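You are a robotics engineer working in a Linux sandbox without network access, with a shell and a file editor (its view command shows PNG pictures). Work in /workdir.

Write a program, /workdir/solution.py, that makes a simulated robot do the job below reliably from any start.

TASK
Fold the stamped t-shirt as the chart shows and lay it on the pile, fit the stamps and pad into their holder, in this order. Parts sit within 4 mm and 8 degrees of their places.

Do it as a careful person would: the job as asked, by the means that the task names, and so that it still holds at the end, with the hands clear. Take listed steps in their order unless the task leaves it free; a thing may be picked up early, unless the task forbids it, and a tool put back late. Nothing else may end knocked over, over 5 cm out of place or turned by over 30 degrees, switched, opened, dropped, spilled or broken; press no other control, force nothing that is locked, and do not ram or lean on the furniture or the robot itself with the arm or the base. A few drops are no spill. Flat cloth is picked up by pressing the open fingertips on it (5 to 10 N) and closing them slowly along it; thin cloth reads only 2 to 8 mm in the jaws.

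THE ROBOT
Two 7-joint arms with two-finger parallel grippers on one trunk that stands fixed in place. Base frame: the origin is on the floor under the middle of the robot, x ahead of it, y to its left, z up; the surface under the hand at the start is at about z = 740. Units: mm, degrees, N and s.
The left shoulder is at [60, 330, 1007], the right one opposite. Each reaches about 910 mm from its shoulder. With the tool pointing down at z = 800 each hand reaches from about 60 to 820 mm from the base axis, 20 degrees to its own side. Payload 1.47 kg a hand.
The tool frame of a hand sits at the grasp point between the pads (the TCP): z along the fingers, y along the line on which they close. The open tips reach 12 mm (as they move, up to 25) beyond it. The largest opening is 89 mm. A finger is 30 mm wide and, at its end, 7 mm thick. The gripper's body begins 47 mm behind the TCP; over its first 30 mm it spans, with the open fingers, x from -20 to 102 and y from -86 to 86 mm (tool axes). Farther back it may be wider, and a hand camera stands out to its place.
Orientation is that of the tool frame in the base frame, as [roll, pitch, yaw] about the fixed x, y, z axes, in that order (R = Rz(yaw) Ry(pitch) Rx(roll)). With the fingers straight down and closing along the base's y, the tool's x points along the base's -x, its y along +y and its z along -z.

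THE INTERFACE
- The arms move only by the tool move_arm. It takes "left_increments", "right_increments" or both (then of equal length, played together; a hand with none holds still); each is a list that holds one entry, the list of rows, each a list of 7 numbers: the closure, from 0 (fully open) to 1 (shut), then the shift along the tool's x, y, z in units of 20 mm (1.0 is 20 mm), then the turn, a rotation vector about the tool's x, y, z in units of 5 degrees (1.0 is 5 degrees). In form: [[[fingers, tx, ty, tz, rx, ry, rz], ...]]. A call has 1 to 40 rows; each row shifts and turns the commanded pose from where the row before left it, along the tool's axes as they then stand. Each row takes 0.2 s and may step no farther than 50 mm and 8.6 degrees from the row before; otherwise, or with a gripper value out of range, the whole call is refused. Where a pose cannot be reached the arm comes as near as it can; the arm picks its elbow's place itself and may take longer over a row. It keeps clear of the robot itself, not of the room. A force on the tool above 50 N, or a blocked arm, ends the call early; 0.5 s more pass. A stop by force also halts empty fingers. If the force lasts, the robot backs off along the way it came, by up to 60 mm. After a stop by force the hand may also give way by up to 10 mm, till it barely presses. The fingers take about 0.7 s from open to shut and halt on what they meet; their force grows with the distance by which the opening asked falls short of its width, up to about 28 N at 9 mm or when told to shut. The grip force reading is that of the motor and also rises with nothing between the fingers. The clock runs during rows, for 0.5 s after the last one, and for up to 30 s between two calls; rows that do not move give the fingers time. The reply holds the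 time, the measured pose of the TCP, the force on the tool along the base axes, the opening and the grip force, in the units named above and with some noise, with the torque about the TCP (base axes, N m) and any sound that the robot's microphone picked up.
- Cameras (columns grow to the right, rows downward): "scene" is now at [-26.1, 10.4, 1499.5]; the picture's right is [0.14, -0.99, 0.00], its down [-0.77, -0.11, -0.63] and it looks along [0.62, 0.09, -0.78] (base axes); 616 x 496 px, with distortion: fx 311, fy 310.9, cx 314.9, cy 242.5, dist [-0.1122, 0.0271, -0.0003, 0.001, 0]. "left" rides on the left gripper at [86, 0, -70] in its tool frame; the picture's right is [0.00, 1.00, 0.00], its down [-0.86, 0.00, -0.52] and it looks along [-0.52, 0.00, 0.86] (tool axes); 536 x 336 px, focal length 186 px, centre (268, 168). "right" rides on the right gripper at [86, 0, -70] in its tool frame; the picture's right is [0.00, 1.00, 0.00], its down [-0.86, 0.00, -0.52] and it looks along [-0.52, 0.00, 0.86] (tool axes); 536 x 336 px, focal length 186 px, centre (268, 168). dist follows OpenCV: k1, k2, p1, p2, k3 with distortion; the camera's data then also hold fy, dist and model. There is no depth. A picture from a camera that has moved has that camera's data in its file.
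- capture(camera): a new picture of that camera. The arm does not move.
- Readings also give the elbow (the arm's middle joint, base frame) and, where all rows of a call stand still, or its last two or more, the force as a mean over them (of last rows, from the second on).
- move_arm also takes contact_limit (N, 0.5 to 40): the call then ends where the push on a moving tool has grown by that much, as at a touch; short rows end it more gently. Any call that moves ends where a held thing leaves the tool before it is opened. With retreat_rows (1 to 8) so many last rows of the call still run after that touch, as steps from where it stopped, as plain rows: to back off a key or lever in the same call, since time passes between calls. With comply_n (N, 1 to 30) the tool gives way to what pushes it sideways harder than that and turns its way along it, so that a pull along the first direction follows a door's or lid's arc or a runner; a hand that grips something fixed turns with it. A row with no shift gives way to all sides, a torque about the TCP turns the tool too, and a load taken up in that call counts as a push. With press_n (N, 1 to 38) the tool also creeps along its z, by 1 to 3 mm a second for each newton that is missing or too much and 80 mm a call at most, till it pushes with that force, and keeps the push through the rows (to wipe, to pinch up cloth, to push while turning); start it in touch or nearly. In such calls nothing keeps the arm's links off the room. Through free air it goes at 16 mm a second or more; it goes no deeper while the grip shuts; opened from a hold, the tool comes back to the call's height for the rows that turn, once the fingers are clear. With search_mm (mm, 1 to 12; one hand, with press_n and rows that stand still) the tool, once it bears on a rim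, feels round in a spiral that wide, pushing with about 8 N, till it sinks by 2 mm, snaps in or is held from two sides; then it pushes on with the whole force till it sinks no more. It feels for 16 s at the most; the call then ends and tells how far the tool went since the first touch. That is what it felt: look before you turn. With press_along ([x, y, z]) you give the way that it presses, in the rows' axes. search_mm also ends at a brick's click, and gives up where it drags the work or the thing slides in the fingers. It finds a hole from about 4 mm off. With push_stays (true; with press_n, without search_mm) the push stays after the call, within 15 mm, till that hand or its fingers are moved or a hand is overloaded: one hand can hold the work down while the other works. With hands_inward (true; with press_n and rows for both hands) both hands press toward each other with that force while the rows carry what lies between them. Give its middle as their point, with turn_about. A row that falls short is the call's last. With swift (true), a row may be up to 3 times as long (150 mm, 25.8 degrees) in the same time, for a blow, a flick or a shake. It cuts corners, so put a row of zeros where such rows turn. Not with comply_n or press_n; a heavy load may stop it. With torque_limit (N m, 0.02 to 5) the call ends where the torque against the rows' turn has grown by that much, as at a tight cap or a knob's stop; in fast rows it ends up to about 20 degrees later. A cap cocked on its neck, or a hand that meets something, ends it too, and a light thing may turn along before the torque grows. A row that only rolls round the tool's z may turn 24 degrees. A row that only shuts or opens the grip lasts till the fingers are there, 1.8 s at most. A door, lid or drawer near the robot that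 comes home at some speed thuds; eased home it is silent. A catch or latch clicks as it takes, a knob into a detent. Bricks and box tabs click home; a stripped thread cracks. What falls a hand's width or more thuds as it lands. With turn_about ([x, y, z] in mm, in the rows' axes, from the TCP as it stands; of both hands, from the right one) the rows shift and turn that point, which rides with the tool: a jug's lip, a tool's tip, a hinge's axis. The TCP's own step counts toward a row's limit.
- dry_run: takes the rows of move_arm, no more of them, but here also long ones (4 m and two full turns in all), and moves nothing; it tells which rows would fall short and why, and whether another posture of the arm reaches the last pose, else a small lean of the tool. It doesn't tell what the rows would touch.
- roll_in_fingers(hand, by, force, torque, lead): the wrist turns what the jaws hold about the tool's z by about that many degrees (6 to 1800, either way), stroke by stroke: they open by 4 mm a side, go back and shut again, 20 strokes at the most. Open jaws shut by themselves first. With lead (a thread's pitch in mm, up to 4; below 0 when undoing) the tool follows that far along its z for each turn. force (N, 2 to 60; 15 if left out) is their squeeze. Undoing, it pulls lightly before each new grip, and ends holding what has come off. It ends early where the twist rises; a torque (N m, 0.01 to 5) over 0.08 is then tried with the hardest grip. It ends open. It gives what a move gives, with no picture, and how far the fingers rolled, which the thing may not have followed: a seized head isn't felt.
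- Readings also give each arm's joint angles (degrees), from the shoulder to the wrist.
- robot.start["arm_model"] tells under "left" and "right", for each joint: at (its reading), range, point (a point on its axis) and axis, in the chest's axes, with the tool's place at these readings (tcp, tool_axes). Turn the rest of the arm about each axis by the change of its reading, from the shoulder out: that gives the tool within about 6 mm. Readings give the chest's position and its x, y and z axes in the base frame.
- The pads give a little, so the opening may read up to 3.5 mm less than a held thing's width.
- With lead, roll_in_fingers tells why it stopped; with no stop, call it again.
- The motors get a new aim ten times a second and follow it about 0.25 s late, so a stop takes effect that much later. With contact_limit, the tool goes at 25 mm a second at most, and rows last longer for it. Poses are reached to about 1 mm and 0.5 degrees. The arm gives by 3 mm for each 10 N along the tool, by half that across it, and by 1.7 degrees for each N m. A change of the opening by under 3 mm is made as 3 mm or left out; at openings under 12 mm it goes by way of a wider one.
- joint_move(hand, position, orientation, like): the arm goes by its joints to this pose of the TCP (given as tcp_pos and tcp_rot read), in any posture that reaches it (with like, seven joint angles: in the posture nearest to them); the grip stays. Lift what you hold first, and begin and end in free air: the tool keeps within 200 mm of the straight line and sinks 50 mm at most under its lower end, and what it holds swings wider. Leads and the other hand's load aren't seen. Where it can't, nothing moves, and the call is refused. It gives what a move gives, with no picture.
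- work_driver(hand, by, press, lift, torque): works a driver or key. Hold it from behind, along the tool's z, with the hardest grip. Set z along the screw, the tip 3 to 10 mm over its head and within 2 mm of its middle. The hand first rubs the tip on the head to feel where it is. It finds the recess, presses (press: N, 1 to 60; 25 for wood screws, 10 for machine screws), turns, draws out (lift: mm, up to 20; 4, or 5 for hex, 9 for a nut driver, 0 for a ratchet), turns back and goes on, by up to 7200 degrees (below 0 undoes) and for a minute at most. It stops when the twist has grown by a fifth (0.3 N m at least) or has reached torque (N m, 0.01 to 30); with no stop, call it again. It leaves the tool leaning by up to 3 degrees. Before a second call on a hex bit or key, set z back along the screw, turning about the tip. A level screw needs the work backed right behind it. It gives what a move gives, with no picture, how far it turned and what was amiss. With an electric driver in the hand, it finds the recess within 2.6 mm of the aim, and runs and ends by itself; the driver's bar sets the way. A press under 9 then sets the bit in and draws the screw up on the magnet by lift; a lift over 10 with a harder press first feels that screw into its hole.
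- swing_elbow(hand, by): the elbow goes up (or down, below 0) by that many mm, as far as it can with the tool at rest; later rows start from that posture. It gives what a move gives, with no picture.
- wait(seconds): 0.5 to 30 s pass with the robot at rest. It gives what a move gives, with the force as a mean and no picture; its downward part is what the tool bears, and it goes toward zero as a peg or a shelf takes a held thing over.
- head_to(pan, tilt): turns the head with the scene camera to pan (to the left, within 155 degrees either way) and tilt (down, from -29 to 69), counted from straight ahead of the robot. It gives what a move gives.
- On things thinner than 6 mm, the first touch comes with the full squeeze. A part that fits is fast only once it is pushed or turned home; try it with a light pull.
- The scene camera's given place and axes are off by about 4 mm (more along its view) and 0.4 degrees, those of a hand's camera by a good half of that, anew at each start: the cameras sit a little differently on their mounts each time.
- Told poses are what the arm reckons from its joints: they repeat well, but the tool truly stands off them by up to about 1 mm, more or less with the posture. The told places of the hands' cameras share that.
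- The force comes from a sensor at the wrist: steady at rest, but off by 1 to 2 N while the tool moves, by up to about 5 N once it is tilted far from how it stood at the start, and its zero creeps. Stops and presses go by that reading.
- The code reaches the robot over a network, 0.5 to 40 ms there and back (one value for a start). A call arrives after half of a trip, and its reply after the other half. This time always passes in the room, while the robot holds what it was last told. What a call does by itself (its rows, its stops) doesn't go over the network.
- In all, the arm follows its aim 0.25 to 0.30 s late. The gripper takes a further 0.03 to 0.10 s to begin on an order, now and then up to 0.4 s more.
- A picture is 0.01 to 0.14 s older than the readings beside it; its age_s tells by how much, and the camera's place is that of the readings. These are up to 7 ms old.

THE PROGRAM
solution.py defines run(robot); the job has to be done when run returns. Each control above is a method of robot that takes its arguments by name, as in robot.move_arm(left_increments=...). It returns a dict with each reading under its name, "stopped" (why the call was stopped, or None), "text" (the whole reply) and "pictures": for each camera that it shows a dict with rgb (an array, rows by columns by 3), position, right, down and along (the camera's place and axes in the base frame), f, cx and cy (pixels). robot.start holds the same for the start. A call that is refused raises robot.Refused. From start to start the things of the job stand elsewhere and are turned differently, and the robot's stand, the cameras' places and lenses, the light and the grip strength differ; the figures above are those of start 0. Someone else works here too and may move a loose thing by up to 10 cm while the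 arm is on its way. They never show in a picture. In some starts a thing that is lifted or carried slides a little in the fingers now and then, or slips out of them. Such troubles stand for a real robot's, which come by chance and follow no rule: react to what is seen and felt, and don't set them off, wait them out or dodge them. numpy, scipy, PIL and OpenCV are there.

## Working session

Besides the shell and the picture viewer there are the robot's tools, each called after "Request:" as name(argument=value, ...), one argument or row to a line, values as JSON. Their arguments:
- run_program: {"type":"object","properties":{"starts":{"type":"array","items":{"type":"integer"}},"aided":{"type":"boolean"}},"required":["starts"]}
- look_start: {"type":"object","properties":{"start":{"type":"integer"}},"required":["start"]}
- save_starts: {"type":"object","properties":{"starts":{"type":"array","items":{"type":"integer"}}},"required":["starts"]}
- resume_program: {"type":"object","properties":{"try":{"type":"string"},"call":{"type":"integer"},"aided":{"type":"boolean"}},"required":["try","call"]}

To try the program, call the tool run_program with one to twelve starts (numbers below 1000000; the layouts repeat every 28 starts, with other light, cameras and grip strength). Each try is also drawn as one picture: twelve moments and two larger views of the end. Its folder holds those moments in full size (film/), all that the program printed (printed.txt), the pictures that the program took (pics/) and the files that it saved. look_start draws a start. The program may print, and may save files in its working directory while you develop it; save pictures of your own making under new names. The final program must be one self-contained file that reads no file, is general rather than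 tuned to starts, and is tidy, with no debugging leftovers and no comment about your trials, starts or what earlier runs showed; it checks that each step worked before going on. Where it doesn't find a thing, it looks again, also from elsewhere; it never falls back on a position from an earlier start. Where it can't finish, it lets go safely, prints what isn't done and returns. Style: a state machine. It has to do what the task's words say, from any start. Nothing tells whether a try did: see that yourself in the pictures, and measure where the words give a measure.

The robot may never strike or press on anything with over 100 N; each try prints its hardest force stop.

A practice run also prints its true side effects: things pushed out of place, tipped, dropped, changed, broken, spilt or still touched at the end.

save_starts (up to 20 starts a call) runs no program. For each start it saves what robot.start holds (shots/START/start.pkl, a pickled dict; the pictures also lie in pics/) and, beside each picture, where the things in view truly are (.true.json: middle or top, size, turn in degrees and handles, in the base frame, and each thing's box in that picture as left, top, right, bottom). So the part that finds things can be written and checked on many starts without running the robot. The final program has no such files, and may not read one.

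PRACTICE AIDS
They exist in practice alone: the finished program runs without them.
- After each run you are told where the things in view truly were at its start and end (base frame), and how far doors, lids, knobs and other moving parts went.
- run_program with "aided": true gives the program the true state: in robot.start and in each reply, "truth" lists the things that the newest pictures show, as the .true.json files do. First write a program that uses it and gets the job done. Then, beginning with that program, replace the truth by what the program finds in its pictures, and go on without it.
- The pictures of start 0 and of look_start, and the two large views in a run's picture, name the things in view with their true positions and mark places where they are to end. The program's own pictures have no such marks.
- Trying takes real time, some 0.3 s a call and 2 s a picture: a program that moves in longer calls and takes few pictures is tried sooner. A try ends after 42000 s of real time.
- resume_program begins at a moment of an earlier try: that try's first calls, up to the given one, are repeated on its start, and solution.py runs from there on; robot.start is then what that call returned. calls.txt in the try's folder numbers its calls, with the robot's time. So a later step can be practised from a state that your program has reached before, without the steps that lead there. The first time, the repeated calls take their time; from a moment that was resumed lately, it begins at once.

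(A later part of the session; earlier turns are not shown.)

```bash
cd /workdir && cat src/f_scene.py
```

```text
# ---------------------------------------------------------------- where everything is

ZONE_HALF = 275.0


class Scene:
    """Finds the things of the job and keeps track of them."""

    def __init__(self, arms, eyes):
        self.arms, self.eyes = arms, eyes
        self.table = self.lane = self.heap = self.holder = self.pile = self.cover = None
        self.parts, self.fitted, self.homes = {}, set(), {}
        self.clues = {}

    # -- looking

    def overview(self, y):
        self.arms.rest(*HANDS)
        return self.eyes.look_toward(np.array([500.0, y]))

    def close_view(self, target, distance, roll=None, hand=None):
        """A picture from the nearer hand, with its wrist rolled about as given or as it is."""
        hand = hand or nearer_hand(target)
        roll = roll or np.clip(twist(hand, self.arms.pose(hand)), 90, 270)
        for farther, turn in itertools.product((0, 60, 160), (0, -30, 30, -60, 60, -90, 90)):
            pose = looking(hand, target, distance + farther, azimuth(hand, target) + roll + turn)
            if self.table.allows(hand, pose):
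                self.arms.rest(OTHER[hand])
                self.arms.travel({hand: pose})
                return self.eyes.look(hand)
        raise Trouble('a place could not be looked at')

    def table_grid(self, cell):
        front, left = self.table.front, self.table.left
        return Grid((front - 80, left - TABLE_WIDTH), (front + 640, left + 460), cell)

    # -- the first survey

    def survey(self):
        for y in (-80, -300, 100):
            view = self.overview(y)
            self.table = find_table(view)
            if self.table:
                self.arms.clearance = self.table.chart_gap
                self.arms.resting[RIGHT][1] = max(self.table.left - TABLE_WIDTH + 165, -730)
                view = self.overview(y)
                self.table = find_table(view) or self.table
                self.holder = find_holder(view, self.table_grid(4.0))
            if self.holder:
                break
        else:
            raise Trouble('the table with the chart and the holder was not found')
        self.survey_pile(view)
        self.holder = self.true_camera(self.holder, view)
        self.lane = self.best_lane()
        self.heap = self.shirt(self.eyes.renewed(view), TABLE + 10).outline[::4]
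        self.find_parts(self.eyes.renewed(view))

    def best_lane(self):
        """The y along which the shirt is spread: clear of the pile, and farther left where that gives it more room."""
        table = self.table
        least = max(-60 if 280 < table.front < 375 else 0, self.pile.outline[:, 1].max() + ZONE_HALF + 10)
        return min(np.minimum(least + np.arange(0, 70, 10), table.left - 235),
                   key=lambda lane: lane + 4 * max(table.front + SHIRT_LENGTH - table.room_for_shirt(lane), 0))

    def survey_pile(self, overview):
        from_head = rough = find_pile(overview, self.table_grid(4.0))
        for y in (self.table.left - 1080, self.table.left - 880):
            spot = np.array([self.table.front + 230, y])
            rough = rough or find_pile(self.close_view(raised(spot, TABLE), 430, 180), Grid.around(spot, 330, 3.0))
        if not rough:
            raise Trouble('the pile was not found')
        sightings = [(overview, from_head)] if from_head else []
        for roll in (90, 270):
            view = self.close_view(rough.top, 330, roll, RIGHT)
            rough = find_pile(view, Grid.around(rough.frame.origin, 200, 2.0))
            if not rough:
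                raise Trouble('the pile was lost from sight')
            sightings.append((view, rough))
        agreeing = [(view, seen) for view, seen in sightings if length(seen.top - rough.top) < 30]
        self.pile = self.eyes.calibrate(agreeing, 0.5)

    def true_camera(self, item, overview=None, hand=None):
        """Looks at a thing from two opposite sides, which shows how the hand's camera sits on its mount."""
        sightings = [(overview, item)] if overview else []
        for roll in (270, 90):
            view = self.close_view(item.top, 245 if item.shape is HOLDER else 175, roll, hand)
            item, score = fit(view, item, 22, 4)
            if score < 0.3:
                raise Trouble(f'the {item.shape.name} was lost from sight')
            sightings.append((view, item))
        for view, item in sightings[-2:]:
            self.eyes.gauge(view, item)
        return self.eyes.calibrate(sightings, 1.5)

    # -- finding what is missing

    def lose(self, shape, xy):
        """Notes that the holder or a part is not where it should be, and where to look for it first."""
        self.clues[shape] = xy
        self.parts.pop(shape, None)
        self.fitted.discard(shape)

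    def find_lost(self):
        if HOLDER in self.clues:
            self.find_holder()
        if len(self.parts) < len(PARTS):
            self.find_parts()

    def find_holder(self):
        clue = self.clues[HOLDER]
        rough = (find_holder(self.close_view(raised(clue, TABLE), 380), Grid.around(clue, 250, 3.0), self.fitted)
                 or find_holder(self.overview(clue[1]), self.table_grid(4.0), self.fitted))
        if not rough:
            raise Trouble('the holder was not found')
        self.clues[HOLDER] = rough.frame.origin
        self.sight_holder(rough)
        del self.clues[HOLDER]

    def small_things(self, overview):
        """Where something small stands on the table, on the holder's side of the pile."""
        grid = self.table_grid(3.0)
        top = TopView(overview, grid, TABLE + 14)
        ahead, aside = np.moveaxis(self.table.chart.local(grid.xy), -1, 0)
        inside = (grid.depth(grid.fill(self.table.outline)) > 12) & (grid.xy[..., 1] > self.home(self.pile).top[1] + 150)
        inside &= (ahead < -20) | (np.abs(aside) > self.table.chart_width / 2 + 30)
        things = inside & top.seen & ~top.green & ~grid.grown(top.cloth & ~top.wood, 6)
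        things &= ~grid.fill(overview.silhouette(self.holder, top.z), 10)
        things &= ~grid.grown(grid.depth(things) > 42, 55)
        return sorted(spots_of(grid, things, 8), key=lambda spot: length(spot - self.holder.frame.origin))

    def labels_about(self, xy):
        return labels_near(self.close_view(raised(xy, TABLE + 26), 280), xy, TABLE, 200)

    def likely_spots(self, overview):
        """Places to look for parts: near where they were lost, where the head sees something, then everywhere."""
        for shape in [shape for shape in PARTS if shape in self.clues]:
            yield from self.labels_about(self.clues.pop(shape))
        yield from self.small_things(overview or self.overview(self.holder.top[1]))
        yield from self.labels_about(self.holder.frame.origin)
        for y, ahead in itertools.product((150, 420, 690, -150), (90, 260, 420)):
            with contextlib.suppress(Trouble):
                yield from self.labels_about(np.array([self.table.front + ahead, self.table.left - y]))

    def find_parts(self, overview=None):
        for spot in self.likely_spots(overview):
            if self.unknown(spot):
                view = self.close_view(raised(spot, TABLE + 26), 170)
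                for label in labels_near(view, spot, TABLE, 45)[:1]:
                    item = self.unknown(label) and self.name_part(view, label)
                    from_head, score = fit(overview, item, 8, 0) if item and overview else (None, 0)
                    if score > 0.3:
                        self.eyes.calibrate([(overview, from_head), (view, item)], 0.6)
            if len(self.parts) == len(PARTS):
                break

    def unknown(self, xy):
        return all(length(xy - item.frame.origin) > 22 for item in self.parts.values())

    def name_part(self, view, label):
        """Tells which part bears a label and notes it; None if it is no part."""
        on_holder, foot = view.carry_to(label, TABLE + 26, self.holder.top[2] + 22), TABLE
        if gap_to(self.holder.outline, [on_holder]) < 0:
            label, foot = on_holder, self.holder.top[2] - 4
        fits = identify(view, label, [shape for shape in PARTS if shape not in self.fitted], foot)
        item, score = max(fits, key=lambda result: result[1] + 0.02 * (result[0].shape not in self.parts))
        return self.update(item) if is_part(item, score) else None

    # -- keeping track

    def sight_holder(self, guess):
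        view = self.close_view(guess.top, 245)
        holder, score = fit(view, guess, 18, 6, self.fitted)
        if score < 0.3:
            self.lose(HOLDER, guess.frame.origin)
            raise Trouble('the holder is not where it was')
        self.update(holder)
        return view

    def check_wells(self):
        """Finds the holder anew and checks that the fitted parts are still in their wells."""
        view = self.sight_holder(self.holder)
        labels = labels_near(view, self.holder.frame.origin, self.holder.top[2] - WELL_DEPTH, 110)
        for shape in list(self.fitted):
            place = self.well(shape).frame.origin
            if all(length(label - place) > 18 for label in labels):
                self.lose(shape, place)
                raise Trouble(f'the {shape.name} is not in its well')

    def sight_pile(self):
        """Finds the pile near its last place, by its print or by that of the shirt that lies on it."""
        view = self.close_view(self.pile.top, 340, hand=RIGHT)
        grid = Grid.around(self.pile.frame.origin, 240, 2.0)
        seen = find_pile(view, grid, STACK_HEIGHT if self.cover else PILE.height)
        if seen:
            self.pile = replace(seen, frame=seen.frame.shifted(*self.cover)) if self.cover else seen
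        elif self.cover:
            raise Trouble('the pile is not where it was')
        else:
            self.survey_pile(self.overview(self.pile.top[1]))
        return self.pile

    def sight_stack(self):
        """Notes where the pile lies under the shirt's print. Tells whether the shirt lies square on the pile."""
        pile, grid = self.pile.frame, Grid.around(self.pile.frame.origin, 200, 2.0)
        view = self.close_view(self.pile.top, 340, hand=RIGHT)
        seen = find_pile(view, grid, STACK_HEIGHT)
        if not seen:
            raise Trouble('the print does not show on the pile')
        self.cover = (seen.frame.local(pile.origin), pile.angle - seen.frame.angle)
        shirt = Cloth(view, grid, TABLE + STACK_HEIGHT, np.True_)
        return seen.frame.near(pile, 50, 12) and shirt.outside(self.pile.outline, 15) < 300

    def home(self, item):
        """Where the holder or the pile stood before the robot moved it."""
        return self.homes.get(item.shape, item)

    def well(self, shape):
        """A part as it sits in its well."""
        return Item(shape, self.holder.frame.shifted(shape.well), self.holder.top[2] - WELL_DEPTH)

    def update(self, item):
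        """Notes where a thing is. A loose part that was thought to be where another part now is, is forgotten."""
        if item.shape is HOLDER:
            self.holder = item
            for shape in self.fitted:
                self.update(self.well(shape))
        else:
            self.parts = {shape: other for shape, other in self.parts.items()
                          if shape in self.fitted or length(other.frame.origin - item.frame.origin) > 22}
            self.parts[item.shape] = item
        return item

    def obstacles(self, item):
        """The outlines of the rigid things that the fingers must miss when they hold this one."""
        others = [other.outline for other in self.parts.values() if other.shape is not item.shape]
        return others + ([self.holder.outline] if item.shape is not HOLDER and item.foot == TABLE else [])

    def relief(self, item):
        """How high the things stand that a carried thing has to pass over, on the room's grid."""
        known = ROOM.fill(self.table.outline, 70) | self.table.spare
        things = [(other.outline, other.top[2] - TABLE + 5) for other in (self.holder, *self.parts.values())
                  if other.shape is not item.shape]
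        things += [(outline, 75) for outline in (self.pile.outline, self.heap) if outline is not None]
        return np.max([45 * ~known] + [height * ROOM.fill(outline, 10) for outline, height in things], axis=0)

    def in_zone(self, xy):
        return (xy[..., 1] < self.lane + ZONE_HALF) & (xy[..., 0] < self.table.front + 500)

    def shirt(self, view, z, grid=None):
        """The shirt on the table, apart from the pile."""
        grid = grid or self.table_grid(2.5)
        pile = grid.fill(view.silhouette(self.pile, z), 16)
        return Cloth(view, grid, z, self.table.bare(grid) & ~pile)
```

```bash
cd /workdir && cat src/b_arms.py
```

```text
# ---------------------------------------------------------------- the arms

SHOULDER = {hand: np.array([60.0, 330.0 * SIDE[hand], 1007.0]) for hand in HANDS}
REST_JOINTS = [-73.0, -10.0, 0.0, 138.0, 0.0, 52.0]
WRIST_BACK, WRIST_ASIDE, WRIST_REACH = 247.0, 76.0, 634.0
FULL_OPENING = 88.7
TIP = 24.0
CAMERA = np.array([86.0, 0.0, -70.0 - TIP])
BODY = np.array([*itertools.product((-15, 15), (-30, 30), (0,)), *itertools.product((-20, 102), (-86, 86), (-71,)),
                 *itertools.product((115,), (-45, 45), (-94,)), *itertools.product((-45, 45), (-45, 45), (-130, -250))])


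def tips_short(opening):
    """How far the fingertips draw back from their shut place at this opening."""
    swing = math.asin(max(opening / 2 - 8.9, 0) / 55)
    return max(TIP - (55 * math.cos(swing) - 30.0), 0.0)


@dataclass(frozen=True)
class Pose:
    """A hand, told by its shut fingertips.

    At yaw 0 the fingers close along y and the camera is on the robot's side. The lean is a level
    vector: the way in which the fingers point, and by how many degrees. An opening of None stays.
    """
    point: np.ndarray
    yaw: float
    lean: np.ndarray = field(default_factory=lambda: np.zeros(2))
    opening: float = None

    @cached_property
    def axes(self):
        leaning = Rotation.from_rotvec([self.lean[1], -self.lean[0], 0], degrees=True)
        return (leaning * Rotation.from_euler('yz', [180, self.yaw], degrees=True)).as_matrix()

    @property
    def tcp(self):
        return self.point - TIP * self.axes[:, 2]

    def at(self, local):
        return self.point + np.asarray(local, float) @ self.axes.T

    def moved(self, shift, **changes):
        return replace(self, point=self.point + np.asarray(shift, float), **changes)

    def lifted(self, by, **changes):
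        return self.moved([0, 0, by], **changes)

    def toward(self, goal, share):
        return Pose(self.point + (goal.point - self.point) * share, self.yaw + (goal.yaw - self.yaw) * share,
                    self.lean + (goal.lean - self.lean) * share, goal.opening)


def azimuth(hand, point):
    return bearing(point[:2] - SHOULDER[hand][:2])


def span(hand, point):
    """How far a place lies from a shoulder, as seen from above."""
    return length(point[:2] - SHOULDER[hand][:2])


def nearer_hand(point):
    return min(HANDS, key=lambda hand: span(hand, point))


def twist(hand, pose):
    """The roll of the wrist; its stops are near 0 and 360, with the camera toward the shoulder."""
    return (pose.yaw - azimuth(hand, pose.point)) % 360


def in_reach(hand, pose):
    along = pose.axes[:, 2]
    wrist = pose.tcp - WRIST_BACK * along - SHOULDER[hand]
    return length(wrist - WRIST_ASIDE * unit(wrist - (wrist @ along) * along)) < WRIST_REACH


def cramped(hand, pose):
    """Whether the wrist would come too near its shoulder."""
    return span(hand, pose.at((0, 0, -230))) < 210


def stretched(hand, pose, way=None):
    """The pose, leaning as far as it needs to be in reach: along the arm, or else along the given way."""
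    way = heading(azimuth(hand, pose.point)) if way is None else way
    way = -way if span(hand, pose.point) < 400 and cramped(hand, pose) else way
    for angle in range(0, 60, 2):
        leaning = replace(pose, lean=pose.lean + angle * way)
        if in_reach(hand, leaning) and (angle > 22 or not cramped(hand, leaning)):
            break
    return leaning


def squarely(hand, pose):
    """The pose, leaning as far as its reach needs, but only so that both fingertips stay level."""
    way = heading(pose.yaw)
    return stretched(hand, pose, way if way @ heading(azimuth(hand, pose.point)) > 0 else -way)


def on_corner(pose):
    """The pose, raised as far as its lean brings a corner of the fingertips down."""
    return pose.lifted(15 * abs(pose.axes[2, 0]))


def looking(hand, target, distance, yaw):
    """The pose in which the hand's camera has a target in the part of its picture that the fingers leave free."""
    pose = Pose(target, yaw, opening=FULL_OPENING)
    for _ in range(4):
        point = target - pose.axes @ (CAMERA + distance * unit([-0.27, 0, 1]))
        pose = stretched(hand, Pose(point, yaw, opening=FULL_OPENING))
    return pose


class Arms:
    """Moves the hands through poses and keeps the newest readings."""

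    def __init__(self, robot):
        self.robot = robot
        self.readings = robot.start
        self.asked = {hand: self.opening(hand) for hand in HANDS}
        self.resting = {LEFT: np.array([170.0, 730.0, 880.0]), RIGHT: np.array([170.0, -630.0, 880.0])}
        self.clearance = lambda points: math.inf

    def call(self, control, **arguments):
        try:
            self.readings = getattr(self.robot, control)(**arguments)
        except self.robot.Refused as refusal:
            self.readings = self.robot.wait(seconds=0.5)
            raise Trouble(f'{control} was refused: {refusal}') from refusal
        return self.readings['stopped']

    def opening(self, hand):
        return self.readings[hand + '_opening']

    def pose(self, hand):
        axes = Rotation.from_euler('xyz', self.readings[hand + '_tcp_rot'], degrees=True).as_matrix()
        point = np.array(self.readings[hand + '_tcp_pos']) + TIP * axes[:, 2]
        lean = unit(axes[:2, 2]) * math.degrees(math.acos(min(1.0, -axes[2, 2])))
        upright = Pose(point, 0, lean).axes.T @ axes
        yaw = -bearing(upright[:2, 0])
        rolled = azimuth(hand, point) + 180 + SIDE[hand] * self.readings[hand + '_joint angles'][6]
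        return Pose(point, rolled + wrap(yaw - rolled), lean, self.asked[hand])

    def next_pose(self, hand, last, goal, free):
        """The goal, leaning into reach and away from the chart.

        A free hand turns the long way round to avoid the wrist's stops; any other stays at the stop.
        """
        facing, slack = azimuth(hand, goal.point), 2 if free else 100
        rolls = [roll for roll in twist(hand, goal) + np.array([-360, 0, 360]) if -slack < roll < 360 + slack]
        roll = np.clip(min(rolls, key=lambda roll: abs(facing + roll - last.yaw)), 6, 354)
        pose = stretched(hand, replace(goal, yaw=facing + roll,
                                       opening=last.opening if goal.opening is None else goal.opening))
        while self.clearance(pose.at(BODY[4:])) < 4 and pose.lean[0] < 34:
            pose = replace(pose, lean=pose.lean + [2, 0])
        return pose

    @staticmethod
    def rows(poses):
        rows = []
        for before, after in zip(poses, poses[1:]):
            axes = before.axes
            shift = axes.T @ (after.tcp - before.tcp) / 20
            turn = Rotation.from_matrix(axes.T @ after.axes).as_rotvec(degrees=True) / 5
            closure = np.clip(1 - after.opening / FULL_OPENING, 0, 1)
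            rows.append([float(value) for value in (closure, *shift, *turn)])
        return rows

    @staticmethod
    def between(hand, last, goal, share, curved):
        """A pose on the straight way, or on a curve round the shoulder."""
        pose = last.toward(goal, share)
        if not curved:
            return pose
        radius, angle = np.dot([1 - share, share], [(span(hand, end.point), azimuth(hand, end.point)) for end in (last, goal)])
        return replace(pose, point=raised(SHOULDER[hand][:2] + radius * heading(angle), pose.point[2]))

    def follow(self, ways, step=45.0, turn=8.0, curved=False, **options):
        """Takes each hand through its poses, both in step. Tells why it stopped, or None."""
        paths = {hand: [self.pose(hand)] for hand in ways}
        for index in range(max(len(way) for way in ways.values())):
            legs = {hand: (path[-1], self.next_pose(hand, path[-1], ways[hand][:index + 1][-1], curved))
                    for hand, path in paths.items()}
            count = max(math.ceil(max(length(goal.point - last.point) / step, 0.5,
                                      (abs(goal.yaw - last.yaw) + length(goal.lean - last.lean)) / turn))
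                        for last, goal in legs.values())
            for hand, (last, goal) in legs.items():
                paths[hand] += [self.between(hand, last, goal, (k + 1) / count, curved) for k in range(count)]
        size = 40 if options.keys() & {'press_n', 'swift'} else 16
        for first in range(0, max(len(path) for path in paths.values()) - 1, size):
            parts = {hand: path[first:first + size + 1] for hand, path in paths.items()}
            self.asked.update({hand: part[-1].opening for hand, part in parts.items()})
            stopped = self.call('move_arm', **options,
                                **{hand + '_increments': [self.rows(part)] for hand, part in parts.items()})
            if stopped:
                return stopped
        for hand, path in paths.items():
            if 'press_n' not in options and length(self.pose(hand).point - path[-1].point) > 25:
                return f'the {hand} hand fell short'
        return None

    def move(self, ways, **options):
        stopped = self.follow(ways, **options)
        if stopped:
            raise Trouble(stopped)

    def way_to(self, hand, goal, height):
        """Poses that lead to a goal at a safe height, drawn in toward the robot as far as the chart needs."""
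        start, end = (pose.lifted(max(height - pose.point[2], 0)) for pose in (self.pose(hand), goal))
        end = self.next_pose(hand, start, end, True)
        for back in (0, 60, 130, 220):
            drawn_in = [pose.moved([-np.clip(pose.point[0] - 250, 0, back), 0, 0]) for pose in (start, end) if back]
            way = [start, *drawn_in, end]
            if all(self.clearance(self.between(hand, last, following, share, True).at(BODY)) > 0
                   for last, following in zip(way, way[1:]) for share in np.linspace(0.1, 0.9, 9)):
                break
        return way + [goal]

    def travel(self, goals, height=TABLE + 110):
        """Brings empty hands briskly to their goals."""
        self.move({hand: self.way_to(hand, goal, height) for hand, goal in goals.items()},
                  step=70, turn=18, curved=True, swift=True)

    def askew(self, hand):
        """How far the arm's links have rolled out of their upright plane."""
        return np.abs(self.readings[hand + '_joint angles'])[[2, 4]].max()

    def rest(self, *hands):
        """Takes hands out of the way and out of the head's view, and sets their elbows upright.

        A hand that stands under the other arm first comes out sideways.
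        """
        goals, (near, far) = {}, sorted(HANDS, key=lambda hand: self.pose(hand).point[0])
        ahead, aside, _ = self.pose(far).point - self.pose(near).point
        if near in hands and ahead > 150 and abs(aside) < 150:
            self.follow({near: [self.pose(near).moved([0, 130 * SIDE[near], 0])]})
        for hand in hands:
            now, point = self.pose(hand), self.resting[hand]
            if length(now.point - point) > 20:
                goals[hand] = Pose(point, azimuth(hand, point) + np.clip(now.yaw - azimuth(hand, now.point), 60, 300))
        try:
            if goals:
                self.travel(goals)
        except Trouble:
            for hand, goal in goals.items():
                if self.askew(hand) > 80 and self.pose(hand).point[2] > TABLE + 80:
                    self.unroll(hand, goal)
            raise
        for hand in hands:
            if self.askew(hand) > 25:
                self.unroll(hand, self.pose(hand))

    def unroll(self, hand, pose):
        """Goes to a resting pose by the joints, into the posture with the elbow upright."""
        with contextlib.suppress(Trouble):
            self.call('joint_move', hand=hand, position=pose.tcp.tolist(),
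                      orientation=Rotation.from_matrix(pose.axes).as_euler('xyz', degrees=True).tolist(),
                      like=REST_JOINTS + [float(SIDE[hand] * (twist(hand, pose) - 180))])

    def lift_off(self, hand, height):
        """Raises an empty hand. A first call may end where the fingers part from something soft."""
        way = {hand: [self.pose(hand).lifted(height)]}
        if self.follow(way, step=16):
            self.move(way, step=16)

    def touch_down(self, hand, depth, force):
        """Lowers the hand until it meets something; tells whether it did."""
        return bool(self.follow({hand: [self.pose(hand).lifted(-depth)]}, step=4, contact_limit=force))

    def grip(self, hand, opening):
        self.move({hand: [replace(self.pose(hand), opening=opening)]})

    def let_go(self):
        """Sets down what the hands hold, opens them and takes them clear of the table and of the other arm."""
        for hand in HANDS:
            if self.asked[hand] == 0 and self.opening(hand) > 15:
                self.touch_down(hand, self.pose(hand).point[2] - TABLE, 4)
            if self.asked[hand] == 0:
                opening = np.clip(self.opening(hand) + 16, 44, FULL_OPENING)
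                self.follow({hand: [replace(self.pose(hand), opening=opening)]})
        self.follow({hand: [self.pose(hand).lifted(max(TABLE + 110 - self.pose(hand).point[2], 0))] for hand in HANDS},
                    step=20)
        self.follow({hand: [replace(self.pose(hand), opening=60)] * 3 for hand in HANDS})
        for hand in HANDS:
            ahead = 100 if self.pose(hand).point[2] > TABLE + 75 else 0
            if span(OTHER[hand], self.pose(hand).point) < 330:
                self.follow({hand: [self.pose(hand).moved([ahead, 100 * SIDE[hand], 0])]})
```

```bash
cd /workdir && cat src/a_head.py; cat dev/log.py; cat dev/x2.py
```

```text
"""Fold the stamped t-shirt onto its pile, then fit the stamps and the ink pad into their holder.

The shirt needs both hands, so it is folded in a work zone that both arms reach. Whatever stands
in that zone is set aside first. The pile is drawn up to the folded shirt and pushed back with it.
Units are mm, degrees and N, in the base frame.
"""
import contextlib
import heapq
import itertools
import math
from dataclasses import dataclass, field, replace
from enum import Enum
from functools import cached_property

import cv2
import numpy as np
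from scipy import ndimage, optimize
from scipy.spatial.transform import Rotation

TABLE = 740.0
LEFT, RIGHT = HANDS = ('left', 'right')
SIDE = {LEFT: 1, RIGHT: -1}
OTHER = {LEFT: RIGHT, RIGHT: LEFT}


class Trouble(Exception):
    """A step did not work."""


# ---------------------------------------------------------------- plane geometry

def heading(angle):
    return np.array([math.cos(math.radians(angle)), math.sin(math.radians(angle))])


def bearing(vector):
    return math.degrees(math.atan2(vector[1], vector[0]))


def length(vector):
    return float(np.linalg.norm(vector))


def unit(vector):
    return np.asarray(vector, float) / max(length(vector), 1e-9)


def wrap(angle, period=360.0):
    return (angle + period / 2) % period - period / 2


def raised(xy, z):
    """Points of the plane, put at height z."""
    xy = np.asarray(xy, float)
    return np.concatenate([xy, np.broadcast_to(z, xy.shape[:-1])[..., None]], axis=-1)


@dataclass(frozen=True)
class Frame:
    """A place on the table: u runs along its angle, v to the left of that."""
    origin: np.ndarray
    angle: float = 0.0

    @property
    def u(self):
        return heading(self.angle)

    @property
    def v(self):
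        return heading(self.angle + 90)

    def at(self, local):
        return self.origin + np.asarray(local, float) @ np.array([self.u, self.v])

    def local(self, xy):
        return (np.asarray(xy, float) - self.origin) @ np.array([self.u, self.v]).T

    def shifted(self, local, turn=0.0):
        return Frame(self.at(local), self.angle + turn)

    def near(self, other, distance, turn):
        return length(self.origin - other.origin) < distance and abs(wrap(self.angle - other.angle)) < turn


def rectangle(along, across):
    return np.array([[1, -1], [1, 1], [-1, 1], [-1, -1]]) * [along / 2, across / 2]


def regular(sides, flats):
    radius = flats / 2 / math.cos(math.pi / sides)
    return np.array([radius * heading(360 * (k + 0.5) / sides) for k in range(sides)])


def edge_samples(outline, spacing):
    """Points along a counter-clockwise outline, with their outward normals."""
    points, normals = [], []
    for start, end in zip(outline, np.roll(outline, -1, axis=0)):
        count = max(1, round(length(end - start) / spacing))
        points += [start + (end - start) * (k + 0.5) / count for k in range(count)]
        normals += [heading(bearing(end - start) - 90)] * count
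    return np.array(points), np.array(normals)


def gap_to(outline, points):
    """The least distance of these points from a polygon; below 0 inside it."""
    polygon = np.float32(outline)
    return min(-cv2.pointPolygonTest(polygon, (float(x), float(y)), True) for x, y in points)


# ---------------------------------------------------------------- the things of the job

@dataclass(frozen=True, eq=False)
class Shape:
    """An upright prism. A grip is (angle of the closing line, width, middle)."""
    name: str
    outline: np.ndarray
    height: float
    period: int
    grips: tuple = ()
    well: tuple = ()


def grips_across(*widths):
    """Grips through the middle, on evenly spaced pairs of faces."""
    return tuple((180 * k / len(widths), width, (0, 0)) for k, width in enumerate(widths))


SQUARE = Shape('square stamp', rectangle(37, 37), 28, 90, grips_across(37, 37), (0.5, 31.0))
ROUND = Shape('round stamp', regular(36, 40), 28, 60, grips_across(40, 40, 40), (-58.0, 31.0))
HEXAGON = Shape('hexagon stamp', regular(6, 39), 28, 60, grips_across(39, 39, 39), (-58.0, -28.7))
OBLONG = Shape('oblong stamp', rectangle(28, 50), 28, 180, grips_across(28, 50), (0.3, -27.5))
PAD = Shape('ink pad', rectangle(48, 70), 22, 180, grips_across(48, 70), (56.5, -0.6))
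PARTS = (SQUARE, ROUND, HEXAGON, OBLONG, PAD)
HOLDER = Shape('holder', rectangle(180, 124), 17, 360, ((90, 73.5, (0.5, -25.2)),))
WELL_DEPTH = 9.0
WELL_PLAY = 1.0
PILE_LENGTH, PILE_WIDTH, STACK_HEIGHT = 224.0, 186.0, 62.0
PILE = Shape('pile', rectangle(PILE_LENGTH, PILE_WIDTH), 40, 360)
PRINT_MARKS = np.array([(u, v) for u in (0, -87) for v in (-66, -22, 22, 66)] + [(-45, v) for v in (-44, 0, 44)])
PLAIN_MARKS = np.array([(u, v) for u in (40, 70) for v in (-66, -22, 22, 66)])
HEM_WIDTH, SHIRT_LENGTH = 310.0, 430.0
CHART_HEIGHT, CHART_SLOPE = 265.0, 0.36


@dataclass(eq=False)
class Item:
    """A rigid thing and where it stands."""
    shape: Shape
    frame: Frame
    foot: float = TABLE

    @property
    def top(self):
        return raised(self.frame.origin, self.foot + self.shape.height)

    @property
    def outline(self):
        return self.frame.at(self.shape.outline)




import sys, time, json, pickle, traceback, copy, base64, zlib
T0 = time.time()
def LOG(*a):
    with open('log.txt', 'a') as f: print(*a, file=f)
def r0(x): return np.round(np.asarray(x, float)).astype(int).tolist()
class Spy:
    def __init__(s, robot): s.r = robot; s.start = robot.start; s.Refused = robot.Refused; s.n = 0; s.t = robot.start['t']; s.keep(robot.start)
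    def keep(s, r):
        if r.get('truth'):
            with open('truth.jsonl', 'a') as f: f.write(json.dumps({'n': s.n, 'things': r['truth']}) + '\n')
    def __getattr__(s, k):
        def call(**kw):
            s.n += 1; f = sys._getframe(1); who = []
            while f and len(who) < 4:
                if f.f_code.co_name not in ('call', 'follow', 'move', 'run', '<module>', 'look', 'wrapped') and f.f_globals is globals(): who.append(f.f_code.co_name)
                f = f.f_back
            who = '<'.join(who)
            try: r = getattr(s.r, k)(**kw)
            except s.Refused as e:
                LOG(s.n, who, k, 'REFUSED', e); raise
            if k == 'dry_run':
                LOG(s.n, who, 'DRY', r['text'][:300].replace('\n', ' ')); return r
            s.keep(r)
            if k == 'capture':
                t = [x for x in r.get('truth') or [] if 'own_corners' in x]
                LOG(s.n, who, 'PIC', kw['camera'], *([r0(t[0]['own_corners']), 'neck', r0(t[0]['neck']), 'top', t[0]['top_z']] if t and 'neck' in t[0] else []))
            else:
                s.t = r['t']; hands = [h for h in HANDS if h + '_increments' in kw or kw.get('hand') == h]
                LOG(s.n, who, k if k != 'move_arm' else len(kw[hands[0] + '_increments'][0]), f"t{r['t']:.0f} R{time.time() - T0:.0f}",
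                    *[f"{h[0]}{r0(r[h + '_tcp_pos'])} j{r0(r[h + '_joint angles'])[2::2]} o{r[h + '_opening']} F{r0(r[h + '_contact_force'])}" for h in hands], 'STOP ' + str(r['stopped'])[:90] if r['stopped'] else '')
                if 'short' in r['text'] or 'reach' in r['text'] or 'near as' in r['text']: LOG('  ..', [l[:300] for l in r['text'].split('\n') if 'short' in l or 'reach' in l or 'near as' in l])
            return r
        return call
def snapshot(job):
    sights = [(z, w, [((v.camera, {k: x for k, x in v.picture.items() if k != 'rgb'}), p) for v, p in vs]) for z, w, vs in job.eyes.sightings]
    item = lambda i: i and (i.shape.name, i.frame.origin, i.frame.angle, i.foot)
    fr = lambda f: f and (f.origin, f.angle)
    sc = job.scene; t = sc.table
    return dict(mounts=job.eyes.mounts, colours=job.eyes.colours, sights=sights, heights=[((v.camera, {k: x for k, x in v.picture.items() if k != 'rgb'}), z) for v, z in job.eyes.heights],
                table=t and (t.front, t.left, t.right, fr(t.chart), t.chart_width, np.packbits(t.spare)), lane=sc.lane, heap=sc.heap,
                holder=item(sc.holder), pile=item(sc.pile), parts=[item(i) for i in sc.parts.values()], fitted=[s.name for s in sc.fitted],
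                homes=[item(i) for i in sc.homes.values()], hem=fr(job.folder.hem), packet=fr(job.folder.packet), cover=sc.cover,
                asked=job.arms.asked, resting=job.arms.resting, job={k: v for k, v in vars(job).items() if isinstance(v, (bool, int, float, list))})
def restore(job, d):
    shapes = {s.name: s for s in (*PARTS, HOLDER, PILE)}
    item = lambda i: i and Item(shapes[i[0]], Frame(i[1], i[2]), i[3])
    fr = lambda f: f and Frame(*f)
    e, sc = job.eyes, job.scene; e.mounts, e.colours = d['mounts'], d['colours']; e.heights = [(View(c, p, e.mounts[c]), z) for (c, p), z in d.get('heights', [])]
    e.sightings = [(z, w, [(View(c, p, e.mounts[c]), px) for (c, p), px in vs]) for z, w, vs in d['sights']]
    t = d['table']; sc.table = Table(t[0], t[1], t[2], fr(t[3]), t[4], np.unpackbits(t[5])[:ROOM.shape[0] * ROOM.shape[1]].reshape(ROOM.shape) > 0)
    sc.lane, sc.heap, sc.holder, sc.pile = d['lane'], d['heap'], item(d['holder']), item(d['pile'])
    sc.parts = {i.shape: i for i in map(item, d['parts'])}; sc.fitted = {shapes[n] for n in d['fitted']}; sc.homes = {i.shape: i for i in map(item, d['homes'])}
    job.folder.hem, job.folder.packet, sc.cover = fr(d['hem']), fr(d['packet']), d.get('cover')
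    vars(job).update(d['job']); job.arms.asked = d['asked']; job.arms.resting = d['resting']; job.arms.clearance = sc.table.chart_gap
def watched(job, spy):
    def wrapper(state, step):
        def wrapped():
            LOG('==', state.name, 'call', spy.n, 't', round(spy.t)); pickle.dump((state.name, snapshot(job)), open(f'state_{spy.n}.pkl', 'wb'))
            if state.name in STOP or time.time() - T0 > CAP or job.visits[state] > MOST.get(state.name, 99): finish(job); raise Enough
            try: return step()
            except Trouble as e:
                LOG('!! TROUBLE', e); raise
        return wrapped
    for state in LIMITS: setattr(job, state.name.lower(), wrapper(state, getattr(job, state.name.lower())))
def traced(cls, name, show):
    f = getattr(cls, name)
    def wrapped(*a, **k):
        r = f(*a, **k)
        try: LOG('  ..', name, show(r, *a))
        except Exception as e: LOG('  ..', name, 'log error', e)
        return r
    setattr(cls, name, wrapped)
FR = lambda f: f and f'({f.origin[0]:.1f},{f.origin[1]:.1f},{f.angle:.1f})'
IT = lambda i: i and i.shape.name.split()[0] + FR(i.frame)
traced(Carrier, 'sight', lambda r, *a: IT(r))
traced(Carrier, 'plan', lambda r, s, i, g, *p: r and (IT(i), IT(r[1]), r[0].hand, r[0].closing, r[0].lean))
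traced(Scene, 'name_part', lambda r, *a: IT(r))
traced(Carrier, 'lower', lambda r, *a: round(r, 1))
traced(Scene, 'sight_pile', lambda r, *a: IT(r))
traced(Scene, 'survey', lambda r, s: (r0([s.table.front, s.table.left, s.table.room_for_shirt(s.lane) - s.table.front, s.lane]), IT(s.holder), IT(s.pile), [IT(i) for i in s.parts.values()]))
traced(Cloth, 'hem', lambda r, *a: FR(r))
traced(Cloth, 'packet', lambda r, *a: (FR(r[0]), r0(r[1])))
traced(Cloth, 'tips', lambda r, *a: [(r0(t.point), round(bearing(t.way)), round(float(t.bulk), 2)) for t in r])
traced(Cloth, 'centred', lambda r, *a: FR(r))
traced(Slider, 'shove', lambda r, s, p, f: ([(x.hand, x.side, x.flip, x.lean) for x in p.values()], FR(f[0]), FR(f[-1])))
traced(Carrier, 'feel_seat', lambda r, s, i: (i.shape.name, bool(r), round(s.scene.parts[i.shape].foot, 1)))
RESUME = None; STOP = (); CAP = 7000; MOST = {}
class Enough(Exception): pass
def finish(job): pass
def prepare(job): pass
def run(robot):
    spy = Spy(robot)
    if RESUME:
        name, d = pickle.loads(zlib.decompress(base64.b64decode(RESUME[min(RESUME, key=lambda t: abs(t - robot.start['t']))])))
        spy.start = dict(robot.start); spy.start.update(robot.wait(seconds=0.5)); spy.start['pictures'] = {}; spy.n = 1
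    job = Job(spy); prepare(job); watched(job, spy)
    try:
        if RESUME: restore(job, d); job.run(State[name])
        else: job.run()
    except Enough: pass
    except Exception:
        LOG(traceback.format_exc()); print(traceback.format_exc()[-500:])
    LOG('== END t', spy.t, 'real', round(time.time() - T0))
_find_print = find_print
def find_print(view, guess):
    r = _find_print(view, guess)
    LOG('  .. find_print', r and (guess.local(r.origin).round(1), round(wrap(r.angle - guess.angle), 1))); return r

CAP = 11500; MOST = {'FLATTEN': 6, 'OPEN_OUT': 4, 'FOLD_SIDES': 7, 'FOLD_HEM': 3, 'STACK': 3, 'RETURN_PILE': 10, 'FIT': 18, 'CLEAR': 13}
def finish(job):
    job.scene.overview(job.scene.lane - 100)
```

```bash
cd /workdir && cat src/c_vision.py
```

```text
# ---------------------------------------------------------------- pictures

FINGER_ROW = 190
MOUNT_ERROR = {'scene': (2.5, 2.5, 5.0, 0.3, 0.3, 0.3), **dict.fromkeys(HANDS, (1.5, 1.5, 3.5, 0.17, 0.17, 0.17))}


class Grid:
    """A raster in a frame: rows run along u, columns along v."""

    def __init__(self, low, high, cell, frame=Frame(np.zeros(2))):
        self.low, self.cell, self.frame = np.asarray(low, float), cell, frame
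        self.us, self.vs = (np.arange(start, end, cell) for start, end in zip(low, high))
        self.shape = (len(self.us), len(self.vs))
        self.xy = frame.at(np.stack(np.meshgrid(self.us, self.vs, indexing='ij'), axis=-1))

    @classmethod
    def around(cls, centre, half, cell):
        return cls(centre - half, centre + half, cell)

    def index(self, xy):
        return (self.frame.local(xy) - self.low) / self.cell

    def read(self, image, xy):
        return ndimage.map_coordinates(image, np.moveaxis(self.index(xy), -1, 0), order=1, output=float)

    def fill(self, outline, margin=0.0):
        mask = np.zeros(self.shape, np.uint8)
        cv2.fillPoly(mask, [np.int32(np.round(self.index(outline)[:, ::-1]))], 1)
        return self.grown(mask > 0, margin)

    def depth(self, mask):
        """How far each cell lies inside the mask."""
        return np.minimum(cv2.distanceTransform(np.uint8(mask), cv2.DIST_L2, 5), 1e4) * self.cell

    def grown(self, mask, radius):
        return self.depth(~mask) <= radius

    def closed(self, mask, radius):
        return self.depth(self.grown(mask, radius)) > radius

    def opened(self, mask, radius):
        return self.grown(self.depth(mask) > radius, radius)

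    def area(self, image):
        return float(image.sum()) * self.cell ** 2

    def blur(self, image, width):
        return cv2.GaussianBlur(np.float32(image), (0, 0), width / self.cell)


def largest(mask):
    labels, count = ndimage.label(mask)
    return labels == 1 + np.argmax(np.bincount(labels.ravel())[1:]) if count else mask


def chroma(rgb):
    logs = np.log(rgb + 4)
    return np.stack([logs[..., 0] - logs[..., 1], logs[..., 2] - logs[..., 1]], axis=-1)


class View:
    """A picture with its camera. The mount is the camera's shift and turn, in its own axes."""

    def __init__(self, camera, picture, mount, table_colour=None):
        self.camera, self.picture, self.table_colour = camera, picture, table_colour
        axes = np.array([picture['right'], picture['down'], picture['along']], float)
        self.position = np.array(picture['position'], float) + mount[:3] @ axes
        self.axes = Rotation.from_rotvec(mount[3:], degrees=True).as_matrix().T @ axes
        self.focal = np.array([picture['f'], picture.get('fy', picture['f'])])
        self.centre = np.array([picture['cx'], picture['cy']])
        self.dist = np.array(picture.get('dist', np.zeros(5)), float)

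    def distort(self, rays):
        x, y = rays[..., 0], rays[..., 1]
        k1, k2, p1, p2, k3 = self.dist
        r2 = np.minimum(x * x + y * y, 2.5)
        scale = 1 + r2 * (k1 + r2 * (k2 + r2 * k3))
        return np.stack([x * scale + 2 * p1 * x * y + p2 * (r2 + 2 * x * x),
                         y * scale + 2 * p2 * x * y + p1 * (r2 + 2 * y * y)], axis=-1)

    def project(self, points):
        local = (points - self.position) @ self.axes.T
        return self.distort(local[..., :2] / np.maximum(local[..., 2:], 1.0)) * self.focal + self.centre

    def cast(self, pixels, z):
        """Where the rays of these pixels meet the height z."""
        rays = seen = (pixels - self.centre) / self.focal
        for _ in range(12):
            rays = rays + seen - self.distort(rays)
        ways = raised(rays, 1.0) @ self.axes
        return self.position[:2] + ways[..., :2] * (z - self.position[2]) / ways[..., 2:]

    def carry_to(self, xy, z, other_z):
        """Where points at height z seem to lie if they are taken to be at another height."""
        nadir, eye = self.position[:2], self.position[2]
        return nadir + (xy - nadir) * (eye - other_z) / (eye - z)

    def silhouette(self, item, z, height=None):
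        """The outline that an item covers in a top view at height z."""
        heights = (item.foot, item.foot + (height or item.shape.height))
        points = np.vstack([self.carry_to(item.outline, level, z) for level in heights])
        return cv2.convexHull(np.float32(points))[:, 0]

    def rectify(self, grid, z):
        """The picture laid onto the height z, and which cells of it were seen."""
        rgb = np.float32(self.picture['rgb'])
        pixels = np.float32(self.project(raised(grid.xy, z)))
        last_row = FINGER_ROW if self.camera in HANDS else rgb.shape[0] - 2
        seen = (pixels > 1).all(axis=-1) & (pixels < [rgb.shape[1] - 2, last_row]).all(axis=-1)
        return cv2.remap(rgb, pixels, None, cv2.INTER_CUBIC, borderMode=cv2.BORDER_REPLICATE).clip(0), seen

    def pixel_size(self, point):
        return length(point - self.position) / self.focal[0]


class TopView:
    """A view laid onto one height, with its cells sorted by their colour against the table's green."""

    def __init__(self, view, grid, z):
        self.view, self.grid, self.z = view, grid, z
        rgb, self.seen = view.rectify(grid, z)
        rgb = grid.blur(rgb, 0.6 * view.pixel_size(raised(grid.xy.mean(axis=(0, 1)), z)))
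        self.red, self.blue = np.moveaxis(chroma(rgb) - view.table_colour[:2], -1, 0)
        self.light = rgb[..., 1] / view.table_colour[2]
        lit = self.seen & (self.light > 0.22)
        self.green = lit & (self.red < 0.13) & (self.blue > -0.13)
        yellow = lit & (self.blue < -0.15) & (self.blue < -0.72 * self.red)
        yellow &= grid.grown(grid.depth(yellow) > 5, 12)
        self.cloth = yellow | ndimage.binary_fill_holes(grid.closed(yellow, 18)) & lit & ~self.green
        self.wood = lit & (self.red > 0.33) & ~self.cloth
        self.grey = lit & (self.red > 0.15) & (self.red < 0.33) & (np.abs(self.blue - 0.04) < 0.13)

    def print_map(self):
        """How strongly each cell of the cloth is printed, from 0 to 1."""
        inner = self.grid.depth(self.cloth) > 9
        if not inner.any():
            return np.zeros(self.grid.shape)
        bluer = self.grid.blur(self.blue, 3) - np.percentile(self.blue[inner], 65) - 0.045
        redder = np.where(bluer > -0.09, self.grid.blur(self.red, 3) - np.median(self.red[inner]) - 0.05, 0)
        return np.clip(np.maximum(bluer, redder) / 0.06, 0, 1) * inner


def table_colour(view):
    """The chroma and the brightness of the table, as this camera shows them."""
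    rgb, seen = view.rectify(Grid((380, -800), (800, 400), 6.0), TABLE)
    rgb = rgb[seen & (rgb[..., 1] > 40)]
    tones = chroma(rgb)
    greenest = np.median(tones[tones[:, 0] <= np.percentile(tones[:, 0], 30)], axis=0)
    table = np.linalg.norm(tones - greenest, axis=1) < 0.12
    return np.append(np.median(tones[table], axis=0), np.median(rgb[table, 1]))


class Eyes:
    """The three cameras. They are set true against each other on things that several of them have seen."""

    def __init__(self, arms):
        self.arms = arms
        self.mounts = {camera: np.zeros(6) for camera in MOUNT_ERROR}
        self.colours = {camera: table_colour(View(camera, picture, self.mounts[camera]))
                        for camera, picture in arms.robot.start['pictures'].items()}
        self.sightings, self.heights = [], []

    def look(self, camera):
        picture = self.arms.robot.capture(camera=camera)['pictures'][camera]
        return View(camera, picture, self.mounts[camera], self.colours[camera])

    def renewed(self, view):
        return View(view.camera, view.picture, self.mounts[view.camera], view.table_colour)

    def look_toward(self, xy):
        """A picture from the head, turned to a place on the table."""
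        pan, tilt = bearing(xy + [120, 0]), 56.0
        if length(np.subtract(self.arms.readings['head pan, tilt'], [pan, tilt])) > 4:
            self.arms.call('head_to', pan=pan, tilt=tilt)
        return self.look('scene')

    def trued(self, camera):
        return any(view.camera == camera for view, _ in self.heights)

    def gauge(self, view, item):
        """Notes how high a camera truly stood, by the size that a thing has in its picture."""
        self.heights.append((view, view.position[2] - seeming_lift(view, item)[0]))

    def calibrate(self, sightings, trust):
        """Takes up sightings (view, item) of one thing at rest, and gives that thing where it best fits them."""
        item = sightings[-1][1]
        self.sightings.append((item.top[2], trust, [(view, view.project(seen.top)) for view, seen in sightings]))
        spread = np.concatenate(list(MOUNT_ERROR.values()))

        def remounted(view, errors):
            return View(view.camera, view.picture, mounts(errors)[view.camera])

        def mounts(errors):
            return dict(zip(MOUNT_ERROR, (errors * spread).reshape(3, 6)))

        def places(errors, z, views):
            return np.array([remounted(view, errors).cast(pixel, z) for view, pixel in views])

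        def misfit(errors):
            seen = [weight * places(errors, z, views) for z, weight, views in self.sightings]
            return np.concatenate([errors, [remounted(view, errors).position[2] - z for view, z in self.heights],
                                   *((points - points.mean(axis=0)).ravel() for points in seen)])

        best = optimize.least_squares(misfit, np.zeros(18), method='lm', max_nfev=40).x
        self.mounts = mounts(best)
        return replace(item, frame=Frame(places(best, item.top[2], self.sightings[-1][2]).mean(axis=0), item.frame.angle))


# ---------------------------------------------------------------- finding rigid things

def search(scores, frame, span, turn, step, radius):
    """The frame nearby that scores best, found from coarse to fine. The scores are for a frame and many shifts."""
    for _ in range(4):
        steps = np.arange(-math.ceil(span / step), math.ceil(span / step) + 1) * step
        shifts = np.array(list(itertools.product(steps, steps)))
        turns = np.linspace(-turn, turn, 1 + 2 * math.ceil(turn / math.degrees(step / radius)))
        table = np.array([scores(frame.shifted((0, 0), angle), shifts) for angle in turns])
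        row, column = np.unravel_index(table.argmax(), table.shape)
        frame = Frame(frame.origin + shifts[column], frame.angle + turns[row])
        span, turn, step = step, min(turn, math.degrees(step / radius)), step / 2.9
    return frame, table.max()


def edges_of(view, item, filled, spacing):
    """The edges that a camera sees of an item, as points in its frame at the height of its top, with normals and weights.

    The wells of the holder show their rims, or else the parts that fill them.
    """
    frame, z = item.frame, item.top[2]
    prisms = [(item.shape.outline, 1, z, item.foot)]
    for part in PARTS if item.shape is HOLDER else ():
        floor = z - WELL_DEPTH
        prisms.append((part.outline + part.well, 1, floor + part.height, z) if part in filled else
                      (part.outline + part.well, -1, z, floor))
    shadows = {part: view.silhouette(Item(part, frame.shifted(part.well), z), z, part.height - WELL_DEPTH)
               for part in filled}
    edges = []
    for owner, (outline, side, top, foot) in zip((None, *PARTS), prisms):
        points, normals = edge_samples(outline, spacing)
        rims = frame.at(points + (side < 0) * WELL_PLAY * normals)
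        walls = side * ((frame.local(view.position[:2]) - points) * normals).sum(axis=1) > 0
        edges += [(*frame.local(point), *normal, weight)
                  for among, height, weight in ((slice(None), top, 1.0), (walls, foot, 0.4))
                  for point, normal in zip(view.carry_to(rims[among], height, z), normals[among])
                  if all(part is owner or gap_to(shadow, [point]) > 2 for part, shadow in shadows.items())]
    edges = np.array(edges)
    return edges[:, :2], edges[:, 2:4], edges[:, 4]


def fit(view, guess, span, turn, filled=(), least_seen=0.6):
    """Lays an item's edges onto those of the picture, near a guess. Gives the item and a score up to 1."""
    top = guess.top
    pixel = view.pixel_size(top)
    radius = np.linalg.norm(guess.shape.outline, axis=1).max()
    grid = Grid.around(top[:2], radius + span + 40, max(pixel / 2, radius / 150))
    rgb, seen = view.rectify(grid, top[2])
    red, green, blue = np.moveaxis(grid.blur(rgb, 0.5 * pixel) / view.table_colour[2], -1, 0)
    tones = np.array([(red + green + blue) / 4, 2 * (red - green), 2 * (blue - green)])
    du, dv = np.gradient(tones * pixel / grid.blur(green + 0.3, 8 * pixel), grid.cell, axis=(1, 2))
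    seen = grid.depth(seen) > 2 * pixel
    maps = [(a * b).sum(axis=0) * seen for a, b in ((du, du), (du, dv), (dv, dv))]

    def scores(frame, shifts):
        points, normals, weights = edges_of(view, replace(guess, frame=frame), filled, max(radius / 14, 3.0))
        places, (nu, nv) = frame.at(points), Frame(np.zeros(2), frame.angle).at(normals).T
        uu, uv, vv = (grid.read(image, places + shifts[:, None]) for image in maps)
        edge = np.sqrt(np.maximum(nu * nu * uu + 2 * nu * nv * uv + nv * nv * vv, 0))
        return (edge / (edge + 0.2)) @ weights / max(grid.read(seen, places) @ weights, least_seen * weights.sum())

    frame, score = search(scores, guess.frame, span, turn, max(1.6 * pixel, span / 7), radius)
    return replace(guess, frame=frame), score


def best_rectangle(grid, inside, size):
    """The frame of the rectangle that holds most of a map and has least of it round its rim."""
    reach = length(size) / 2 + 20
    stencil = Grid.around(np.zeros(2), math.ceil(reach / grid.cell) * grid.cell, grid.cell)
    best = (-np.inf, None)
    for angle in range(-90, 90, 6):
        beyond = (np.abs(Frame(np.zeros(2), angle).local(stencil.xy)) - np.divide(size, 2)).max(axis=-1)
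        kernel = np.float32((beyond < 0) - 0.7 * ((beyond >= 0) & (beyond < 20))) / (beyond < 0).sum()
        match = cv2.filter2D(np.float32(inside), -1, kernel, borderType=cv2.BORDER_CONSTANT)
        if match.max() > best[0]:
            best = (match.max(), Frame(grid.xy[np.unravel_index(match.argmax(), match.shape)], angle))
    return best


def find_holder(view, grid, filled=()):
    top = TopView(view, grid, TABLE + HOLDER.height)
    wood = ndimage.binary_fill_holes(top.wood & (top.light < 1.3)) & ~top.green
    share, frame = best_rectangle(grid, wood, (184, 128))
    if share < 0.35:
        return None
    item, score = max((fit(view, Item(HOLDER, frame.shifted((0, 0), turn)), 18, 9, filled) for turn in (0, 180)),
                      key=lambda result: result[1])
    return item if score > 0.25 else None


def find_pile(view, grid, height=PILE.height):
    """The pile, told by the print on its top and the plain cloth toward the collar."""
    top = TopView(view, grid, TABLE + height)
    printed = top.print_map()
    _, frame = best_rectangle(grid, top.cloth + 4 * printed, (PILE_LENGTH, PILE_WIDTH))
    marks, plain = grid.blur(printed, 7), grid.blur(top.cloth * (1 - printed), 7)

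    def scores(frame, shifts):
        return (grid.read(marks, frame.at(PRINT_MARKS) + shifts[:, None]).mean(axis=1)
                * grid.read(plain, frame.at(PLAIN_MARKS) + shifts[:, None]).mean(axis=1))

    frame, score = search(scores, frame, 48, 180, 12, 90)
    return Item(PILE, frame) if score > 0.25 else None


def find_print(view, guess):
    """The frame of the print of a shirt that is being laid on the pile, by the two rows of it nearest to the collar."""
    grid, rows = Grid.around(guess.origin, 150, 2.0), PRINT_MARKS[PRINT_MARKS[:, 0] > -60]
    marks = grid.blur(TopView(view, grid, TABLE + STACK_HEIGHT + 6).print_map(), 7)
    frame, score = search(lambda frame, shifts: grid.read(marks, frame.at(rows) + shifts[:, None]).mean(axis=1),
                          guess, 21, 14, 7, 70)
    return frame if score > 0.3 else None


def spots_of(grid, mask, radius):
    """The middles of the blobs in a mask that are at least this thick."""
    depth, spots = grid.blur(grid.depth(mask), 4), []
    while depth.max() > radius and len(spots) < 12:
        spots.append(grid.xy[np.unravel_index(depth.argmax(), depth.shape)])
        depth[np.linalg.norm(grid.xy - spots[-1], axis=-1) < 36] = 0
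    return spots


def labels_near(view, xy, foot, radius):
    """The middles of the blue labels that stamps and pad bear, the nearest first."""
    grid = Grid.around(xy, radius + 30, 1.0)
    top = TopView(view, grid, foot + 26)
    inky = top.blue - 0.45 * np.abs(top.red - 0.4)
    strong = (top.light > 0.25) & (inky > 0.07)
    faint = (top.light > 0.8) & (inky > -0.05) & (inky - ndimage.grey_opening(inky, 13) > 0.15)
    shirt = top.cloth & grid.grown(grid.depth(top.cloth) > 30, 45)
    labels = ndimage.binary_fill_holes(grid.grown((strong | faint) & top.seen & ~shirt, 6))
    return sorted((spot for spot in spots_of(grid, labels, 6) if length(spot - xy) < radius),
                  key=lambda spot: length(spot - xy))


def is_part(item, score):
    """Whether a fit is good enough; the pad's dark edges show less clearly than those of the stamps."""
    return score > (0.34 if item.shape is PAD else 0.39)


def seeming_lift(view, item):
    """How much higher a thing seems to stand by its size, as it does to a camera whose height is off, and its score then."""
    lifts, top = np.linspace(-8, 8, 7), item.top[2]
    frames = [Frame(view.carry_to(item.frame.origin, top, top + lift), item.frame.angle) for lift in lifts]
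    scores = np.array([fit(view, Item(item.shape, frame, item.foot + lift), 1.5, 0)[1] for frame, lift in zip(frames, lifts)])
    return np.average(lifts, weights=np.exp((scores - scores.max()) / 0.015)), scores.max()


def identify(view, xy, shapes, foot):
    """How each shape would stand with its label at this place, with its score; the best comes first."""
    items = [fit(view, Item(shape, Frame(xy), foot), 6, shape.period / 2)[0] for shape in shapes]
    return sorted(((item, seeming_lift(view, item)[1]) for item in items), key=lambda result: -result[1])
```

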